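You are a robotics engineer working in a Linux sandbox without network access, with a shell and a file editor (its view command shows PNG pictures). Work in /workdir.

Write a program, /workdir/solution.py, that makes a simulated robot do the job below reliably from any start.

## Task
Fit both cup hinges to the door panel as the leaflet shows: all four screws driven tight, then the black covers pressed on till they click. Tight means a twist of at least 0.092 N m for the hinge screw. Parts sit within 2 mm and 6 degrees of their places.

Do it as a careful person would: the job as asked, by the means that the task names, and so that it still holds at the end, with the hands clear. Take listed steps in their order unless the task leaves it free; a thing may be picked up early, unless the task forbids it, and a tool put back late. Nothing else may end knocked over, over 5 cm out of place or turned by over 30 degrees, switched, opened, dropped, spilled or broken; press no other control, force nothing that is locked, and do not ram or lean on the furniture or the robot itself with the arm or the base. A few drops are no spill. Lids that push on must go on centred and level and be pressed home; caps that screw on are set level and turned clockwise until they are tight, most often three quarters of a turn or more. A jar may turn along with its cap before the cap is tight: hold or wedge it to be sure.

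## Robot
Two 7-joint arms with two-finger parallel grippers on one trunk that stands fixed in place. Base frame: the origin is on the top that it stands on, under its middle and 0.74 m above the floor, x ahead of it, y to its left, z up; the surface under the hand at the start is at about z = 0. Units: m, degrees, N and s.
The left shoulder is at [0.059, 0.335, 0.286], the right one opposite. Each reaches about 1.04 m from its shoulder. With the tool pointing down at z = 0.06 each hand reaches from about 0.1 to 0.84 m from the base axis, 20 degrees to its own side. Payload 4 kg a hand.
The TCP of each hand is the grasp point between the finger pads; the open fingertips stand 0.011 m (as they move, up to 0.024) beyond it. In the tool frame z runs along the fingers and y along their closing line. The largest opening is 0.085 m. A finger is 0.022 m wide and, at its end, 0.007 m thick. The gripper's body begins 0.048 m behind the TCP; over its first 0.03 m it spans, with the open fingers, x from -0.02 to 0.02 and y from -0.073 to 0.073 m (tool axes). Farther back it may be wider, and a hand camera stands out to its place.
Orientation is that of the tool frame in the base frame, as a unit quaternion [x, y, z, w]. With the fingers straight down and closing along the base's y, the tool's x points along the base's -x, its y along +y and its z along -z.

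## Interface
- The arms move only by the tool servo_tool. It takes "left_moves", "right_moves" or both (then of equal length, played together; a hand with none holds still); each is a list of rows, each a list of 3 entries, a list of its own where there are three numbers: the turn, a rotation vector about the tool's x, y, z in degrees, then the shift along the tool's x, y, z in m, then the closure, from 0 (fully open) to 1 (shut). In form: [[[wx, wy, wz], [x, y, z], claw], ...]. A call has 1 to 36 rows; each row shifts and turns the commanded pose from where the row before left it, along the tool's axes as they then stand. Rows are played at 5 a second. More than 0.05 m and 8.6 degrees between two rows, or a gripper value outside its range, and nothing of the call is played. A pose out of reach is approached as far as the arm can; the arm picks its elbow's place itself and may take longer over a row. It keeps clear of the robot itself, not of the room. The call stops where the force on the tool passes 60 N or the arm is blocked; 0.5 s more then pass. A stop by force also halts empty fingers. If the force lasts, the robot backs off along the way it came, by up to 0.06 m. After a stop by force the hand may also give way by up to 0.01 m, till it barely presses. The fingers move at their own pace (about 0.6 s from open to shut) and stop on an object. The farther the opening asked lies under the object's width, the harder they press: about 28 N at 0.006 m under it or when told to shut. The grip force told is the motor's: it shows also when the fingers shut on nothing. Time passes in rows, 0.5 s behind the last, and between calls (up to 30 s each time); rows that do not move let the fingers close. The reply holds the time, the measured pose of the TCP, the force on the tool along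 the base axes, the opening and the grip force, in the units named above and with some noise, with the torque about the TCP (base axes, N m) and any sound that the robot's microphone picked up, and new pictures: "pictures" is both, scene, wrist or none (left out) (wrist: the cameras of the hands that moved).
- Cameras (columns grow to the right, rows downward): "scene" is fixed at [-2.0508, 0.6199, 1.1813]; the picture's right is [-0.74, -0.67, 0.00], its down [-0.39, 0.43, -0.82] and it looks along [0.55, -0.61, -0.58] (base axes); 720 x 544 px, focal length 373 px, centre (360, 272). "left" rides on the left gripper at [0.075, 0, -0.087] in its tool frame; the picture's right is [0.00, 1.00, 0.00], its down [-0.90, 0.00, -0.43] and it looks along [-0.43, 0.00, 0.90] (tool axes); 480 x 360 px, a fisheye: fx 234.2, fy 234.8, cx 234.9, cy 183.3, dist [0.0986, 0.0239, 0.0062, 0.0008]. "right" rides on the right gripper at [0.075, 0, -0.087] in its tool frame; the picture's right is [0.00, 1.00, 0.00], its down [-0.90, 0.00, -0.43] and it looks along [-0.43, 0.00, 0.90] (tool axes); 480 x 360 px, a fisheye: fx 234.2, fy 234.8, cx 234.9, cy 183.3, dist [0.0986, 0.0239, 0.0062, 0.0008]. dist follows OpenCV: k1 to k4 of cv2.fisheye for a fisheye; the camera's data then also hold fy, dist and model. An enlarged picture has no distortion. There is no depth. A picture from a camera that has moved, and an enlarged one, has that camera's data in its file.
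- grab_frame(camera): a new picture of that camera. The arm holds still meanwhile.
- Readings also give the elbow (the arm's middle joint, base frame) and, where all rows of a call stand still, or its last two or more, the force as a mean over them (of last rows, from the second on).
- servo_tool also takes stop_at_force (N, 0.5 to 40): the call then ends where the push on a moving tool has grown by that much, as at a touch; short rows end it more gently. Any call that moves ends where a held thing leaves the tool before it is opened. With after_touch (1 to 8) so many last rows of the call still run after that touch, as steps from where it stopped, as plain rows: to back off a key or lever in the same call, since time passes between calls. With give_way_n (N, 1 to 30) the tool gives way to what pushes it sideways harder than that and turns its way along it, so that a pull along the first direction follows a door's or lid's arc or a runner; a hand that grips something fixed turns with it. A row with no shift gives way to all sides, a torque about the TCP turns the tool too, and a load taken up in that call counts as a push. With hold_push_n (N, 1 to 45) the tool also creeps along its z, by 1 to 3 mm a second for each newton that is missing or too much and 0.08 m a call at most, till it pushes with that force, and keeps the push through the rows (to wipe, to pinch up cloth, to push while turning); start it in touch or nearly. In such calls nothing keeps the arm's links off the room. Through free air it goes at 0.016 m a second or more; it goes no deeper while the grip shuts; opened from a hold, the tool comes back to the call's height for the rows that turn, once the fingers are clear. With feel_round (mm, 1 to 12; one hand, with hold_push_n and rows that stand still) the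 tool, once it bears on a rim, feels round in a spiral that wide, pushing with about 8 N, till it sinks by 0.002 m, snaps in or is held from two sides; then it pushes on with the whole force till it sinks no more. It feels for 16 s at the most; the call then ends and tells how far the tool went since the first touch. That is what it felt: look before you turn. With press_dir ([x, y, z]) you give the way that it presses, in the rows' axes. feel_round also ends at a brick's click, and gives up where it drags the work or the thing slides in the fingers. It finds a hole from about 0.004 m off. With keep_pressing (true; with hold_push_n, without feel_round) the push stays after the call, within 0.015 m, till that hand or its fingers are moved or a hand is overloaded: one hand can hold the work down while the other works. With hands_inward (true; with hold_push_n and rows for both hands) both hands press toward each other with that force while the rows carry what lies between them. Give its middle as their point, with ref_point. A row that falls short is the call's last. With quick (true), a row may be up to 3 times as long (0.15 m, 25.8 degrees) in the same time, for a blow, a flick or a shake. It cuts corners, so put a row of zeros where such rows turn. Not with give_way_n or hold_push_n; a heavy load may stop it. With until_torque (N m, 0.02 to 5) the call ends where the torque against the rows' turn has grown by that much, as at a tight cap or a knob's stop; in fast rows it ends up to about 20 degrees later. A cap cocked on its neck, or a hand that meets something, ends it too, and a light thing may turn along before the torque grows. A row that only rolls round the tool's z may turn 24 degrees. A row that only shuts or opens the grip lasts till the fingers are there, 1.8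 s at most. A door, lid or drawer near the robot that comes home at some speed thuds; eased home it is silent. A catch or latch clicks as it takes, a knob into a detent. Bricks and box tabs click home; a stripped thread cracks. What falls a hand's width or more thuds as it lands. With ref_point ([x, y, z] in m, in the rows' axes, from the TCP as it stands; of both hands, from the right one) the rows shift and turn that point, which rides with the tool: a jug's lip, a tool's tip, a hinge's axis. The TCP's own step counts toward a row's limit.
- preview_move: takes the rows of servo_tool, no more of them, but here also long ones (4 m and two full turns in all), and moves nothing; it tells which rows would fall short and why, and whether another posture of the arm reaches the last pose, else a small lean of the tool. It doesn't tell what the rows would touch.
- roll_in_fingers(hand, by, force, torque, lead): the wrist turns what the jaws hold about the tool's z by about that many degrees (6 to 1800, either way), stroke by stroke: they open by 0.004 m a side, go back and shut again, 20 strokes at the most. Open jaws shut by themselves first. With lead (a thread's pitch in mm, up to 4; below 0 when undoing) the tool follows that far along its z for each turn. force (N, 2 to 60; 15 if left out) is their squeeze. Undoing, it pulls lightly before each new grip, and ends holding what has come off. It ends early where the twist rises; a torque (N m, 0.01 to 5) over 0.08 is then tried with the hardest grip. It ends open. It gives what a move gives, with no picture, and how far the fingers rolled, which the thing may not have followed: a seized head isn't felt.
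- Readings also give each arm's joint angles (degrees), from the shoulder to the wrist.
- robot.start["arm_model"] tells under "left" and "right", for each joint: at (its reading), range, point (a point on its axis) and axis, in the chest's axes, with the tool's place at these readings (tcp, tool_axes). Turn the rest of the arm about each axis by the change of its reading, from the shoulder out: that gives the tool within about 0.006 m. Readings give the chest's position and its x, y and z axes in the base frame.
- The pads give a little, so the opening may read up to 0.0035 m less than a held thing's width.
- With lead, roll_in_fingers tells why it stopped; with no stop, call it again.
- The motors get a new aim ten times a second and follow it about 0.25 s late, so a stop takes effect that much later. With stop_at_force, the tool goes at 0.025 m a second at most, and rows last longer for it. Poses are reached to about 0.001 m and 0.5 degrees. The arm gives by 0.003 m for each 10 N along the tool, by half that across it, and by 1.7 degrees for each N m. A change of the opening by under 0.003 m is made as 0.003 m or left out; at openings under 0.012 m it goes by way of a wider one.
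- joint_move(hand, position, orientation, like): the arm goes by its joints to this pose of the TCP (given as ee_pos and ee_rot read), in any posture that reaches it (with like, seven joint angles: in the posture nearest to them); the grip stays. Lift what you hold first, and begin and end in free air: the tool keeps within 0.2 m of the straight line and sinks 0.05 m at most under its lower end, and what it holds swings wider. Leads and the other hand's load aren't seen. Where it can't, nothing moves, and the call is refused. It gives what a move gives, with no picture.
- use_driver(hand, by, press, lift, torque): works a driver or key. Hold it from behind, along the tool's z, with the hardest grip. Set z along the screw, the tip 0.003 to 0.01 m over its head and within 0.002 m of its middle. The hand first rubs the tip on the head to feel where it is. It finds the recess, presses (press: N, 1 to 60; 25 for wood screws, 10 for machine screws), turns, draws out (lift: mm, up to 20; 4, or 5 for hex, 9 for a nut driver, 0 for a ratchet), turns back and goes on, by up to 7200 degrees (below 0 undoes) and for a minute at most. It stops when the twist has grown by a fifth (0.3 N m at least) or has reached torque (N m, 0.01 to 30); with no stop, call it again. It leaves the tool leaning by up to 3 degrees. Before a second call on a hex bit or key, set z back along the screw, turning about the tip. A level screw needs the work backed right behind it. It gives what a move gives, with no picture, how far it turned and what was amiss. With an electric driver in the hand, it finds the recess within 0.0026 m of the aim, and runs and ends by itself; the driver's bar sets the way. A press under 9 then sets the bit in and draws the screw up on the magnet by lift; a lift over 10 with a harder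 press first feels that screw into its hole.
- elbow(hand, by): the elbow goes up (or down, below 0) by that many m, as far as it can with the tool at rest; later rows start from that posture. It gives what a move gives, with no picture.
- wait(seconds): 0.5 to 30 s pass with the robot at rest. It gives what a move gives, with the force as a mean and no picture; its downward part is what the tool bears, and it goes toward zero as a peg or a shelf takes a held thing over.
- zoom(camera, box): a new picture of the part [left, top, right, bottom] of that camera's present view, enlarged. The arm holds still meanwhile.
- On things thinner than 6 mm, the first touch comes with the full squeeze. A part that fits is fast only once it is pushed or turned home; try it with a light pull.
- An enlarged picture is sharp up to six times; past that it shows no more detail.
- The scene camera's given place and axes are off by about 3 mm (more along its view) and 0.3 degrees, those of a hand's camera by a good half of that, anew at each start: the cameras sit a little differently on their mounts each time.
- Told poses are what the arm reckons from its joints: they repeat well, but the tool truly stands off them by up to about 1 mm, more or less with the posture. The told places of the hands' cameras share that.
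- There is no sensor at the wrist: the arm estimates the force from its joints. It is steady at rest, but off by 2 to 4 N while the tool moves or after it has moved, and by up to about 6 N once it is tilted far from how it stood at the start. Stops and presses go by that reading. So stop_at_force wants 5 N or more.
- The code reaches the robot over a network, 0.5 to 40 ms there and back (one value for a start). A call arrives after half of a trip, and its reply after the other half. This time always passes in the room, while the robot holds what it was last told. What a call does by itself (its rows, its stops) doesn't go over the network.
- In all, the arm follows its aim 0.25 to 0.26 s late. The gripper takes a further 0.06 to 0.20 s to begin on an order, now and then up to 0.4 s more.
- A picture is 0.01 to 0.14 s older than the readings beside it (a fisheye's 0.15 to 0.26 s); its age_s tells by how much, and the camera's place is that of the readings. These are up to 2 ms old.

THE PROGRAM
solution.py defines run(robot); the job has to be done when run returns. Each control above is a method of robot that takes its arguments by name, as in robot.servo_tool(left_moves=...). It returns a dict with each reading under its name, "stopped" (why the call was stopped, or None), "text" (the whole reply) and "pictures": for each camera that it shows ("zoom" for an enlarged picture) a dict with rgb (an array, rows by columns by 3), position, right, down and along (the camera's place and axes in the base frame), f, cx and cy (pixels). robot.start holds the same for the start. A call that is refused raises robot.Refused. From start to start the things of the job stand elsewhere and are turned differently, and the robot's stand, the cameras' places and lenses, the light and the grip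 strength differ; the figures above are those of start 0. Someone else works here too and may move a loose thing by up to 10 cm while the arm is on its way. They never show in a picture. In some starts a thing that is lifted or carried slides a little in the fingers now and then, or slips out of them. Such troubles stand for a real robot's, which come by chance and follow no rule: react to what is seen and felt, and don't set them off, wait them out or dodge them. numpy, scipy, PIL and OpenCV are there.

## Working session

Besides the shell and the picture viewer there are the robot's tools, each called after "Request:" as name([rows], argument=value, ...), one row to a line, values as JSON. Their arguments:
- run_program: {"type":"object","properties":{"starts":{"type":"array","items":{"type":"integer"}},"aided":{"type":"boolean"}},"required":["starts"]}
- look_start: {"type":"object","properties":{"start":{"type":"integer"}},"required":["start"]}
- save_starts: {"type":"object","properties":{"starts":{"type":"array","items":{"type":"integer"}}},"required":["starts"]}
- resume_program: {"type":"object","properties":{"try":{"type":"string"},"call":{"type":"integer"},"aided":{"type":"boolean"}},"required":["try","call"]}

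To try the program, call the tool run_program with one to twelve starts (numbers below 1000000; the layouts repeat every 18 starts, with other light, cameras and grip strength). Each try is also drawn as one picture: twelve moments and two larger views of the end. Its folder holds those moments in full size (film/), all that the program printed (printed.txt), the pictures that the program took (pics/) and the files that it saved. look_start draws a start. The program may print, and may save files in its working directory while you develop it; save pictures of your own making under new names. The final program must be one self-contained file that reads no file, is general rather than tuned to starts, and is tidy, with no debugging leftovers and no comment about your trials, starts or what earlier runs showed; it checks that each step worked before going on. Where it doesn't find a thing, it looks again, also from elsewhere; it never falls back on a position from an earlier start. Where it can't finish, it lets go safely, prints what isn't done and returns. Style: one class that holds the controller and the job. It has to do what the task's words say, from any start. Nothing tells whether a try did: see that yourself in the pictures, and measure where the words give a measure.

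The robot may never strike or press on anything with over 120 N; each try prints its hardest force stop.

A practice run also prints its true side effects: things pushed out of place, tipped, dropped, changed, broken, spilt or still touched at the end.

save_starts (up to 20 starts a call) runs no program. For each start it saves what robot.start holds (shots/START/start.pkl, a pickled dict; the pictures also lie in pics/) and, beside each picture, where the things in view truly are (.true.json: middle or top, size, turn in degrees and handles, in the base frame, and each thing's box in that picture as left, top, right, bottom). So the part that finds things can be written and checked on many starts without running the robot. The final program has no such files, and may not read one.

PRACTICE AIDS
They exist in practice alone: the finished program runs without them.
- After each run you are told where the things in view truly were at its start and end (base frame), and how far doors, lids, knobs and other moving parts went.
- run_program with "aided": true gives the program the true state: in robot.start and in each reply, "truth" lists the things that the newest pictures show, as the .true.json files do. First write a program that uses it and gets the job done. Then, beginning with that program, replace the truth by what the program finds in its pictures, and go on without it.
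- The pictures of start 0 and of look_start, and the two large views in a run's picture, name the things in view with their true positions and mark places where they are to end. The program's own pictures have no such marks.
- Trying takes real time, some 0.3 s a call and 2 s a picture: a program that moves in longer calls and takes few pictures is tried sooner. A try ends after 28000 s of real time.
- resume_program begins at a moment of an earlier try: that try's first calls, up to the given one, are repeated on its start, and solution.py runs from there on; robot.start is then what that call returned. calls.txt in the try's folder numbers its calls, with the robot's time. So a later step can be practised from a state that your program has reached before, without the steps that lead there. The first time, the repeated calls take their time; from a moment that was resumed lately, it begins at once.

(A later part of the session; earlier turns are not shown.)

```bash
cd /workdir && ls -la . src dev runs | head -150
```

```text
.:
total 144
drwxr-xr-x  8 agent agent  4096 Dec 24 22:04 .
drwxr-xr-x 22 root  root   4096 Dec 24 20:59 ..
drwxr-xr-x  2 agent agent  4096 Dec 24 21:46 dev
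-rw-r--r--  1 agent agent   676 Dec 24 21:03 dump.py
-rw-r--r--  1 agent agent  1057 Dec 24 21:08 geo.py
-rw-r--r--  1 agent agent   800 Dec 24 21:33 kin.py
-rw-r--r--  1 agent agent 30163 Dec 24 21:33 kin_data.pkl
-rw-r--r--  1 agent agent  1076 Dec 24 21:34 lay.py
-rw-r--r--  1 agent agent  1261 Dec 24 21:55 lib.py
-rw-r--r--  1 agent agent   619 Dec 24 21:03 mont.py
drwxr-xr-x  2 agent agent  4096 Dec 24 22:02 pics
drwxr-xr-x 26 agent agent  4096 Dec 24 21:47 runs
drwxr-xr-x 20 agent agent  4096 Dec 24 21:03 shots
-rw-r--r--  1 agent agent   624 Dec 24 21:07 show.py
-rw-r--r--  1 agent agent 10673 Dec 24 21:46 solution.py
drwxr-xr-x  2 agent agent  4096 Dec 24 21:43 src
drwxr-xr-x  3 agent agent  4096 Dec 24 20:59 start0
-rw-r--r--  1 agent agent   853 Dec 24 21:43 t1.py
-rw-r--r--  1 agent agent  2057 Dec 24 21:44 t2.py
-rw-r--r--  1 agent agent  2017 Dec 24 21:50 t3.py
-rw-r--r--  1 agent agent  1453 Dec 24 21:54 t4.py
-rw-r--r--  1 agent agent  2100 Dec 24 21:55 t5.py
-rw-r--r--  1 agent agent  1493 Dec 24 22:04 t6.py
-rw-r--r--  1 agent agent  1004 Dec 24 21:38 t_kin.py
-rw-r--r--  1 agent agent   343 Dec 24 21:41 vw.py

dev:
total 68
drwxr-xr-x 2 agent agent 4096 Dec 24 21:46 .
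drwxr-xr-x 8 agent agent 4096 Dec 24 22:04 ..
-rw-r--r-- 1 agent agent 6382 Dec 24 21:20 base.py
-rw-r--r-- 1 agent agent  974 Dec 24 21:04 e1.py
-rw-r--r-- 1 agent agent  683 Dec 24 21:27 e10.py
-rw-r--r-- 1 agent agent 2139 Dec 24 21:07 e2.py
-rw-r--r-- 1 agent agent 1425 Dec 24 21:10 e3.py
-rw-r--r-- 1 agent agent 1274 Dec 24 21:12 e4.py
-rw-r--r-- 1 agent agent 1581 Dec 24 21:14 e5.py
-rw-r--r-- 1 agent agent 1303 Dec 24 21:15 e6.py
-rw-r--r-- 1 agent agent 1575 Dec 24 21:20 e7.py
-rw-r--r-- 1 agent agent 1344 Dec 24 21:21 e8.py
-rw-r--r-- 1 agent agent 1598 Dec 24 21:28 e9.py
-rw-r--r-- 1 agent agent 3967 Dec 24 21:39 s1.py
-rw-r--r-- 1 agent agent 4665 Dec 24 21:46 s2.py

runs:
total 104
drwxr-xr-x 26 agent agent 4096 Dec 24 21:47 .
drwxr-xr-x  8 agent agent 4096 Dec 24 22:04 ..
drwxr-xr-x  4 agent agent 4096 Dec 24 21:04 002_start0
drwxr-xr-x  4 agent agent 4096 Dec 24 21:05 003_start0
drwxr-xr-x  4 agent agent 4096 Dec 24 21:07 004_start0
drwxr-xr-x  4 agent agent 4096 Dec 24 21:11 005_start0
drwxr-xr-x  4 agent agent 4096 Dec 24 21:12 006_start0
drwxr-xr-x  4 agent agent 4096 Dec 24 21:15 007_start0
drwxr-xr-x  4 agent agent 4096 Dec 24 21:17 008_start0
drwxr-xr-x  4 agent agent 4096 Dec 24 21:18 009_start0
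drwxr-xr-x  4 agent agent 4096 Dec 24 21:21 010_start0
drwxr-xr-x  4 agent agent 4096 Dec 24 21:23 011_start0
drwxr-xr-x  4 agent agent 4096 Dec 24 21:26 012_start0
drwxr-xr-x  4 agent agent 4096 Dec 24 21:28 013_start0
drwxr-xr-x  4 agent agent 4096 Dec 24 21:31 014_start0
drwxr-xr-x  4 agent agent 4096 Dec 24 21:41 015_start19
drwxr-xr-x  4 agent agent 4096 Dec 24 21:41 015_start25
drwxr-xr-x  4 agent agent 4096 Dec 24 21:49 016_start36
drwxr-xr-x  4 agent agent 4096 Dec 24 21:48 016_start37
drwxr-xr-x  4 agent agent 4096 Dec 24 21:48 016_start38
drwxr-xr-x  4 agent agent 4096 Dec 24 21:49 016_start39
drwxr-xr-x  4 agent agent 4096 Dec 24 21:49 016_start40
drwxr-xr-x  4 agent agent 4096 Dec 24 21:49 016_start41
drwxr-xr-x  4 agent agent 4096 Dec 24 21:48 016_start42
drwxr-xr-x  4 agent agent 4096 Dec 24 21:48 016_start43
drwxr-xr-x  4 agent agent 4096 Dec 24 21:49 016_start44

src:
total 40
drwxr-xr-x 2 agent agent 4096 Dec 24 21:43 .
drwxr-xr-x 8 agent agent 4096 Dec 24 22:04 ..
-rw-r--r-- 1 agent agent 4789 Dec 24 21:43 a_geometry.py
-rw-r--r-- 1 agent agent 1219 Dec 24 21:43 b_camera.py
-rw-r--r-- 1 agent agent 5803 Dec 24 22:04 c_shapes.py
-rw-r--r-- 1 agent agent 8208 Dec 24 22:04 d_match.py
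```

```bash
cd /workdir && cat src/a_geometry.py src/b_camera.py
```

```text
"""Fits two cup hinges, four screws and two covers to a door panel."""
from types import SimpleNamespace as Item

import cv2
import numpy as np
from scipy import ndimage, optimize, spatial
from scipy.spatial.transform import Rotation

HANDS = ('left', 'right')
SIDE = {'left': 1.0, 'right': -1.0}
UP = np.array([0.0, 0.0, 1.0])
MM = 0.001


# ---------------------------------------------------------------- geometry

def unit(v):
    return v / np.maximum(np.linalg.norm(v, axis=-1, keepdims=True), 1e-12)


def wrap(angle):
    return (angle + 180.0) % 360.0 - 180.0


def heading(v):
    return np.degrees(np.arctan2(v[..., 1], v[..., 0]))


def direction(angle):
    return np.array([np.cos(np.radians(angle)), np.sin(np.radians(angle)), 0.0])


def placed(position=(0, 0, 0), yaw=0.0, pitch=0.0, roll=0.0):
    """The 4 x 4 frame at a position, turned about z, then its own y, then its own x."""
    frame = np.eye(4)
    frame[:3, :3] = Rotation.from_euler('ZYX', [yaw, pitch, roll], degrees=True).as_matrix()
    frame[:3, 3] = position
    return frame


def inverse(frame):
    return np.linalg.inv(frame)


def apply(frame, points):
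    return np.asarray(points) @ frame[:3, :3].T + frame[:3, 3]


def shifted(frame, shift):
    return placed(shift) @ frame


def tilt(frame):
    return np.degrees(np.arccos(np.clip(frame[2, 2], -1, 1)))


def tool_frames(poses):
    """Frames of tool poses (x, y, z, yaw, pitch). At zero yaw and pitch the fingers point down
    and close along y, and the camera is on the -x side; a positive pitch lifts the camera."""
    poses = np.asarray(poses, float)
    yaw, pitch = np.radians(poses[..., 3]), np.radians(poses[..., 4])
    cy, sy, cp, sp = np.cos(yaw), np.sin(yaw), np.cos(pitch), np.sin(pitch)
    frames = np.zeros(poses.shape[:-1] + (4, 4))
    frames[..., :3, 0] = np.stack([-cy * cp, -sy * cp, sp], -1)
    frames[..., :3, 1] = np.stack([-sy, cy, 0 * cy], -1)
    frames[..., :3, 2] = np.stack([-cy * sp, -sy * sp, -cp], -1)
    frames[..., :3, 3] = poses[..., :3]
    frames[..., 3, 3] = 1
    return frames


def tool_pose(frame):
    """The pose (x, y, z, yaw, pitch) nearest to a tool frame."""
    yaw = heading(frame[:3, 1]) - 90
    pitch = np.degrees(np.arctan2(frame[2, 0], -frame[2, 2]))
    return np.array([*frame[:3, 3], wrap(yaw), pitch])


# ---------------------------------------------------------------- arm model

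def arm_model(start, hand):
    told, chest = start['arm_model'][hand], np.array(start['chest position'])
    axes = np.array(start['chest axes'])
    tool = np.eye(4)
    tool[:3, :3] = (np.array(told['tool_axes']) @ axes).T
    tool[:3, 3] = np.array(told['tcp']) @ axes + chest
    points = np.array(told['point']) @ axes + chest
    return Item(at=np.radians(told['at']), limits=np.radians(told['range']), points=points,
                axes=unit(np.array(told['axis']) @ axes), tool=tool, shoulder=points[1])


def forward(arm, joints):
    """Tool frames, Jacobians and joint places for rows of joint angles."""
    turn, shift = np.tile(np.eye(3), (len(joints), 1, 1)), np.zeros((len(joints), 3))
    places, axes = [], []
    for point, axis, angle in zip(arm.points, arm.axes, (joints - arm.at).T):
        places.append(turn @ point + shift)
        axes.append(turn @ axis)
        cross = np.cross(np.eye(3), axis)
        angle = angle[:, None, None]
        turn = turn @ (np.eye(3) + np.sin(angle) * cross + (1 - np.cos(angle)) * (cross @ cross))
        shift = places[-1] - turn @ point
    frames = np.tile(np.eye(4), (len(joints), 1, 1))
    frames[:, :3, :3] = turn @ arm.tool[:3, :3]
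    frames[:, :3, 3] = turn @ arm.tool[:3, 3] + shift
    places, axes = np.stack(places, 1), np.stack(axes, 1)
    sweep = np.cross(axes, frames[:, None, :3, 3] - places)
    return frames, np.concatenate([sweep, axes], 2).transpose(0, 2, 1), places


def follow(arm, joints, frames):
    """Predicts how the servo takes the arm along paths (path, step, 4, 4).
    Gives the joint angles, the joint places and the miss at every step."""
    angles, places, misses = [], [], []
    for aim in frames.transpose(1, 0, 2, 3):
        for _ in range(2):
            now, jacobian, place = forward(arm, joints)
            twist = 0.5 * np.cross(now[:, :3, :3], aim[:, :3, :3], axis=1).sum(2)
            error = np.concatenate([aim[:, :3, 3] - now[:, :3, 3], twist], 1)
            square = jacobian @ jacobian.transpose(0, 2, 1) + 1e-4 * np.eye(6)
            step = jacobian.transpose(0, 2, 1) @ np.linalg.solve(square, error[..., None])
            joints = joints + np.clip(step[..., 0], -0.5, 0.5)
        angles.append(joints)
        places.append(place)
        misses.append(np.linalg.norm(error[:, :3], axis=1))
    return np.stack(angles, 1), np.stack(places, 1), np.stack(misses, 1)


# ---------------------------------------------------------------- pictures

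def lens_pixels(lens, slopes):
    """Pixels at which a camera shows the directions (x / z, y / z)."""
    if lens.dist is not None:
        radius = np.maximum(np.linalg.norm(slopes, axis=-1, keepdims=True), 1e-9)
        angle = np.arctan(radius)
        slopes = slopes * angle * np.polyval([*lens.dist[::-1], 1], angle ** 2) / radius
    return slopes * lens.focus + lens.centre


def project(view, points):
    local = (points - view.frame[:3, 3]) @ view.frame[:3, :3]
    return lens_pixels(view, local[..., :2] / np.maximum(local[..., 2:], 1e-4))


def as_view(picture, offset=np.zeros(3)):
    """A picture with its camera; the offset, in the camera's axes, corrects its told place."""
    frame = np.eye(4)
    frame[:3, :3] = np.array([picture['right'], picture['down'], picture['along']]).T
    frame[:3, 3] = np.array(picture['position']) + frame[:3, :3] @ offset
    return Item(rgb=np.ascontiguousarray(picture['rgb'], np.uint8), frame=frame,
                focus=np.array([picture['f'], picture.get('fy', picture['f'])]),
                centre=np.array([picture['cx'], picture['cy']]), dist=picture.get('dist'), fields={})
```

```bash
cd /workdir && cat src/c_shapes.py src/d_match.py
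```

```text
# ---------------------------------------------------------------- shapes (sizes in mm)

def rectangle(length, width, x=0.0, y=0.0):
    return np.array([[-1, -1], [1, -1], [1, 1], [-1, 1]]) * [length / 2, width / 2] + [x, y]


def circle(diameter, x=0.0, y=0.0, corners=32):
    angles = np.arange(corners) * 2 * np.pi / corners
    return np.stack([np.cos(angles), np.sin(angles)], 1) * diameter / 2 + [x, y]


def bevelled(length, width, bevel, x=0.0):
    return np.vstack([rectangle(length, width - 2 * bevel, x), rectangle(length - 2 * bevel, width, x)])


def at_height(outline, z):
    return np.column_stack([outline, np.full(len(outline), z)]) * MM


def solid(*layers):
    """The convex body round layers (outline, z): its faces, and its edges with their two normals."""
    corners = np.vstack([at_height(*layer) for layer in layers])
    hull = spatial.ConvexHull(corners)
    normals = hull.equations[:, :3]
    edges = [(*corners[np.delete(face, k)], normals[i], normals[j], normals[i] @ normals[j] < 0.8)
             for i, face in enumerate(hull.simplices) for k, j in enumerate(hull.neighbors[i])
             if j > i and normals[i] @ normals[j] < 0.9999]
    return Item(faces=np.unique(hull.equations.round(7), axis=0), edges=edges, weight=1.0)


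def prism(outline, bottom, top):
    return solid((outline, bottom), (outline, top))


def loop(corners, normal=UP, weight=1.0):
    """A closed line, seen from the side that the normal points to."""
    edges = [(a, b, normal, normal, True) for a, b in zip(corners, np.roll(corners, 1, 0))]
    return Item(faces=None, edges=edges, weight=weight)


def line(outline, z, weight=1.0):
    """A closed line on an upward face, such as the rim of a hole."""
    return loop(at_height(outline, z), UP, weight)


def sheet(width, foot, top, normal=UP):
    """The rim of a standing rectangle whose lower and upper edges run along y at (x, z)."""
    return loop(np.array([[x, side * width / 2, z] for (x, z), side in
                          ((foot, -1), (foot, 1), (top, 1), (top, -1))]) * MM, normal)


def thread(diameter, bottom, top, pitch, weight):
    """The ridges of a thread, as far as they face the eye."""
    turns = np.arange(0, (top - bottom) / pitch, 1 / 12)
    normals = np.array([direction(360 * turn) for turn in turns])
    corners = (normals * diameter / 2 + UP * (bottom + pitch * turns[:, None])) * MM
    edges = [(a, b, n, m, True) for a, b, n, m in zip(corners, corners[1:], normals, normals[1:])]
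    return Item(faces=None, edges=edges, weight=weight)


def facets(diameter, bottom, top, weight):
    """Lines up a round wall, for the edges between its flats."""
    normals = [direction(angle) for angle in range(0, 360, 20)]
    edges = [(*[(n * diameter / 2 + UP * z) * MM for z in (bottom, top)], n, n, True) for n in normals]
    return Item(faces=None, edges=edges, weight=weight)


def shape(spacing, *pieces):
    """A model for matching: points along all edges of the pieces."""
    samples = []
    for piece in pieces:
        for a, b, first, second, sharp in piece.edges:
            count = int(np.ceil(np.linalg.norm(b - a) / (spacing * MM)))
            samples += [(a + (b - a) * (k + 0.5) / count, (b - a) / count, first, second, sharp,
                         piece.weight) for k in range(count)]
    points, steps, first, second, sharp, weights = map(np.array, zip(*samples))
    return Item(points=points, steps=steps, normals=(first, second), sharp=sharp, weights=weights,
                bodies=[piece.faces for piece in pieces if piece.faces is not None],
                low=points.min(0), high=points.max(0))


PANEL_TOP, CUP_DEPTH, FLANGE_TOP = 18 * MM, 11.5 * MM, 13 * MM
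CUPS = [(77.5, -85.0), (77.5, 85.0)]
FLANGE_X, HOLES_Y, POST_X = -9.5, (-22.5, 22.5), 10.0

PANEL = shape(3, prism(rectangle(200, 300), 0, 18),
              *[line(circle(35.4, x, y), 18, 2) for x, y in CUPS],
              *[line(circle(4.3, x + FLANGE_X, y + dy, 16), 18, 4) for x, y in CUPS for dy in HOLES_Y])
FOOT = [prism(circle(34.9), 0, 11.5), prism(rectangle(17, 59.8, FLANGE_X), 11.5, 13.1),
        *[line(circle(5.7, FLANGE_X, y, 16), 13.1, 3) for y in HOLES_Y]]
HINGE_FOOT = shape(1, *FOOT)
HINGE = shape(1, *FOOT, solid((bevelled(12.7, 16.9, 0.75, POST_X), 20), (bevelled(12.7, 16.9, 0.75, POST_X), 74.3),
                              (rectangle(11.2, 15.4, POST_X), 75)))
COVER = shape(1, solid((rectangle(23, 66), 0), (rectangle(23, 66), 8.5), (rectangle(20, 63), 10)))
BOLT = [solid((circle(8.9), -2.1), (circle(8.9), 1.0), (circle(7.3), 2.1)),
        solid((circle(4.8), -2.1), (circle(4.8), -13.3), (circle(3.6), -14.4))]
SCREW_OUTLINE = shape(0.6, *BOLT)
SCREW = shape(0.4, *BOLT, line(circle(5.8), 2.1), thread(5.0, -13.3, -3.1, 0.5, 0.35),
              facets(8.95, -2.1, 1.0, 0.5))

CROSS = np.array([[x * a - y * b, x * b + y * a] for a, b in ((1, 0), (0, 1), (-1, 0), (0, -1))
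                  for x, y in ((6, -1.1), (6, 1.1), (1.1, 1.1))])
HANDLE = [solid((bevelled(38, 38, 2), 86), (bevelled(42, 42, 2.5), 88.5),
                (bevelled(42, 42, 2.5), 217.5), (bevelled(37, 37, 2), 220)), line(CROSS, 220, 3),
          *[sheet(28, (21 * side, 96), (21 * side, 186), np.array([side, 0, 0])) for side in (-1, 1)]]
DRIVER = shape(2, *HANDLE)
BIT = shape(0.5, solid((circle(1), 0), (circle(5), 6), (circle(5), 16)), prism(circle(6.2), 16, 70))
BLOCK = shape(2, prism(rectangle(105, 70), 0, 70), line(circle(11), 70, 3))
SCREW_BLOCK = shape(3, prism(rectangle(40, 136), 0, 16), *[line(circle(5, 0, y, 12), 16, 3) for y in (-48, -16, 16, 48)])
LEAFLET = shape(12, sheet(420, (-96.5, 1), (96.5, 264)))
RACK = shape(8, sheet(193, (90, 13), (84, 155)),
             *[line(rectangle(5, length, x), 52) for x, length in ((54, 188), (18, 188), (-18, 117), (-54, 117), (-90, 117))])


# ---------------------------------------------------------------- matching models to pictures

def edge_field(rgb, blur):
    """Per pixel, the doubled direction of the colour gradient as a vector that is about 1 long
    on the crest of any clear edge, whatever its contrast."""
    soft = cv2.GaussianBlur(np.log(rgb.astype(np.float32) + 25), (0, 0), blur)
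    across, along = cv2.Sobel(soft, -1, 1, 0), cv2.Sobel(soft, -1, 0, 1)
    field = np.dstack([(across ** 2 - along ** 2).sum(2), (2 * across * along).sum(2)])
    strength = np.sqrt(np.hypot(field[..., 0], field[..., 1]))
    reach = 2 * int(np.ceil(1.5 * blur)) + 1
    crest = cv2.dilate(strength, np.ones((reach, reach), np.uint8))
    floor = 1.5 * np.median(strength) + 0.12 / blur
    return field / (crest ** 2 + np.float32(floor ** 2))[..., None]


def edges_of(view, blur):
    if blur not in view.fields:
        view.fields[blur] = edge_field(view.rgb, blur)
    return view.fields[blur]


def hidden(points, eye, bodies):
    """Which points lie behind one of the convex bodies, seen from the eye."""
    behind = np.zeros(len(points), bool)
    rays = unit(eye - points)
    for faces in bodies:
        outside = points @ faces[:, :3].T + faces[:, 3] + 0.05 * MM
        slope = rays @ faces[:, :3].T
        crossing = -outside / np.where(np.abs(slope) < 1e-9, 1e-9, slope)
        enter = np.where(slope < 0, crossing, 0).max(1)
        behind |= np.where(slope >= 0, crossing, np.inf).min(1) > np.maximum(enter, 0)
    return behind


def outline(model, frame, view, others=()):
    """The model's edge points that a view can show; others are (model, frame) in the way."""
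    eye = apply(inverse(frame), view.frame[:3, 3])
    first, second = [((eye - model.points) * normal).sum(1) > 0 for normal in model.normals]
    index = np.flatnonzero((first != second) | (first & model.sharp))
    index = index[~hidden(model.points[index], eye, model.bodies)]
    for other, place in others:
        into = inverse(place) @ frame
        index = index[~hidden(apply(into, model.points[index]), apply(into, eye), other.bodies)]
    return model.points[index], model.steps[index], model.weights[index]


def doubled(steps, weights):
    """What edge_field holds on edges that run along the steps, times their length and weight."""
    x, y = steps[..., 0], steps[..., 1]
    return np.stack([y * y - x * x, -2 * x * y], -1) * (weights / (np.hypot(x, y) + 1e-9))[..., None]


def sample(image, pixels):
    pixels = pixels.astype(np.float32)
    return cv2.remap(image, pixels[..., 0], pixels[..., 1], cv2.INTER_LINEAR)


def in_picture(view, pixels, margin=2):
    return ((pixels > margin) & (pixels < np.array(view.rgb.shape[1::-1]) - 1 - margin)).all(-1)


def agreement(model, frame, views, blur, others=()):
    """A function that tells, from 0 to 1, how well the model fits the views near this frame."""
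    seen, total, whole = [], 0.0, 0.0
    for view in views:
        points, steps, weights = outline(model, frame, view, others)
        pixels = project(view, apply(frame, points))
        wanted = doubled(project(view, apply(frame, points + steps)) - pixels, weights)
        shown, lengths = in_picture(view, pixels), np.linalg.norm(wanted, axis=1)
        total, whole = total + lengths[shown].sum(), whole + lengths.sum()
        if shown.any():
            seen.append((view, points[shown], wanted[shown]))

    def score(at):
        return sum((sample(edges_of(view, blur), project(view, apply(at, points))[None])[0] * wanted).sum()
                   for view, points, wanted in seen) / max(total, 0.7 * whole, 1e-9)
    return score


def refine(model, frame, views, freedom='xyZ', axes=np.eye(4), others=(), blurs=(4, 2, 1)):
    """Slides and turns the model till it fits best. Small letters of freedom shift it along the
    given axes, capitals turn it about them. Gives the frame and the agreement."""
    middle = (model.low + model.high) / 2
    radius = np.linalg.norm(model.high - middle)
    pixel = np.linalg.norm(apply(frame, middle) - views[0].frame[:3, 3]) / views[0].focus[0]
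    twists = np.eye(6)[['xyzXYZ'.index(letter) for letter in freedom]].reshape(-1, 2, 3)
    twists = twists @ axes[:3, :3].T * [[pixel], [1.5 * pixel / radius]]

    def moved(amounts):
        shift, turn = np.tensordot(amounts, twists, 1)
        step = np.eye(4)
        step[:3, :3] = cv2.Rodrigues(turn)[0]
        step[:3, 3] = shift + pivot - step[:3, :3] @ pivot
        return step @ frame

    for blur in blurs:
        score, pivot = agreement(model, frame, views, blur, others), apply(frame, middle)
        simplex = np.vstack([np.zeros(len(twists)), np.eye(len(twists)) * blur])
        best = optimize.minimize(lambda amounts: -score(moved(amounts)), simplex[0], method='Nelder-Mead',
                                 options=dict(initial_simplex=simplex, xatol=0.1 * blur, fatol=1e-3))
        frame = moved(best.x)
    return frame, -best.fun


def flatten(view, plane, reach, step):
    """The view as a square map of the plane round its origin, and where it has no picture."""
    count = int(reach / step)
    x, y = np.meshgrid(*[np.arange(-count, count + 1) * step] * 2)
    pixels = project(view, apply(plane, np.dstack([x, y, 0 * x])))
    shrink = np.linalg.norm(pixels[count, count + 1] - pixels[count, count])
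    rgb = cv2.GaussianBlur(view.rgb, (0, 0), 0.4 * shrink) if shrink > 1.5 else view.rgb
    return sample(rgb, pixels), ~in_picture(view, pixels)


def scan(model, frames, view, plane, reach, step, count=3, others=()):
    """Slides the model, in each of the frames, over the plane by up to reach.
    Gives the best few places as (agreement, frame)."""
    into = inverse(plane)
    eye = apply(into, view.frame[:3, 3])

    def cast(points):
        return (eye + (points - eye) * (eye[2] / (eye[2] - points[:, 2:])))[:, :2] / step

    stencils = []
    for frame in frames:
        points, steps, weights = outline(model, frame, view, others)
        spots = cast(apply(into @ frame, points))
        stencils.append((spots, doubled(cast(apply(into @ frame, points + steps)) - spots, weights)))
    size = int(max(np.abs(spots).max(initial=0) for spots, _ in stencils)) + 2
    rgb, blank = flatten(view, plane, reach + size * step, step)
    field = edge_field(rgb, 1.2)
    field[ndimage.binary_dilation(blank, iterations=4)] = 0
    scores = []
    for spots, wanted in stencils:
        stencil = np.zeros((2 * size + 1, 2 * size + 1, 2), np.float32)
        column, row = (np.rint(spots).astype(int) + size).T
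        np.add.at(stencil, (row, column), wanted / (np.linalg.norm(wanted, axis=1).sum() + 1e-9))
        scores.append(cv2.matchTemplate(field, stencil, cv2.TM_CCORR))
    scores = np.array(scores)
    crests = np.argwhere(scores == ndimage.maximum_filter(scores, (5, 9, 9), mode=('wrap', 'nearest', 'nearest')))
    crests = crests[np.argsort(-scores[tuple(crests.T)])[:count]]
    half = scores.shape[1] // 2
    return [(scores[k, row, column], shifted(frames[k], plane[:3, :2] @ [column - half, row - half] * step))
            for k, row, column in crests]


def sweep(model, views, places, yaws, count):
    """Tries a large model at many places in all views at once. Gives the best few frames."""
    scores = np.zeros((len(yaws),) + places.shape[:2])
    kept = slice(None, None, max(1, len(model.points) // 90))
    for score, yaw in zip(scores, yaws):
        turn, found, total = placed(yaw=yaw), 0.0, 0.0
        points = places.reshape(-1, 1, 3) + apply(turn, model.points[kept])
        for view in views:
            pixels = project(view, points)
            wanted = doubled(project(view, points + apply(turn, model.steps[kept])) - pixels,
                             in_picture(view, pixels))
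            found = found + (sample(edges_of(view, 3), pixels) * wanted).sum((1, 2))
            total = total + np.linalg.norm(wanted, axis=2).sum(1)
        score[:] = (found / np.sqrt(total + 0.2 * total.max())).reshape(score.shape)
    crests = np.argwhere(scores == ndimage.maximum_filter(scores, 5))
    crests = crests[np.argsort(-scores[tuple(crests.T)])[:count]]
    return [placed(places[row, column], yaws[k]) for k, row, column in crests]
```

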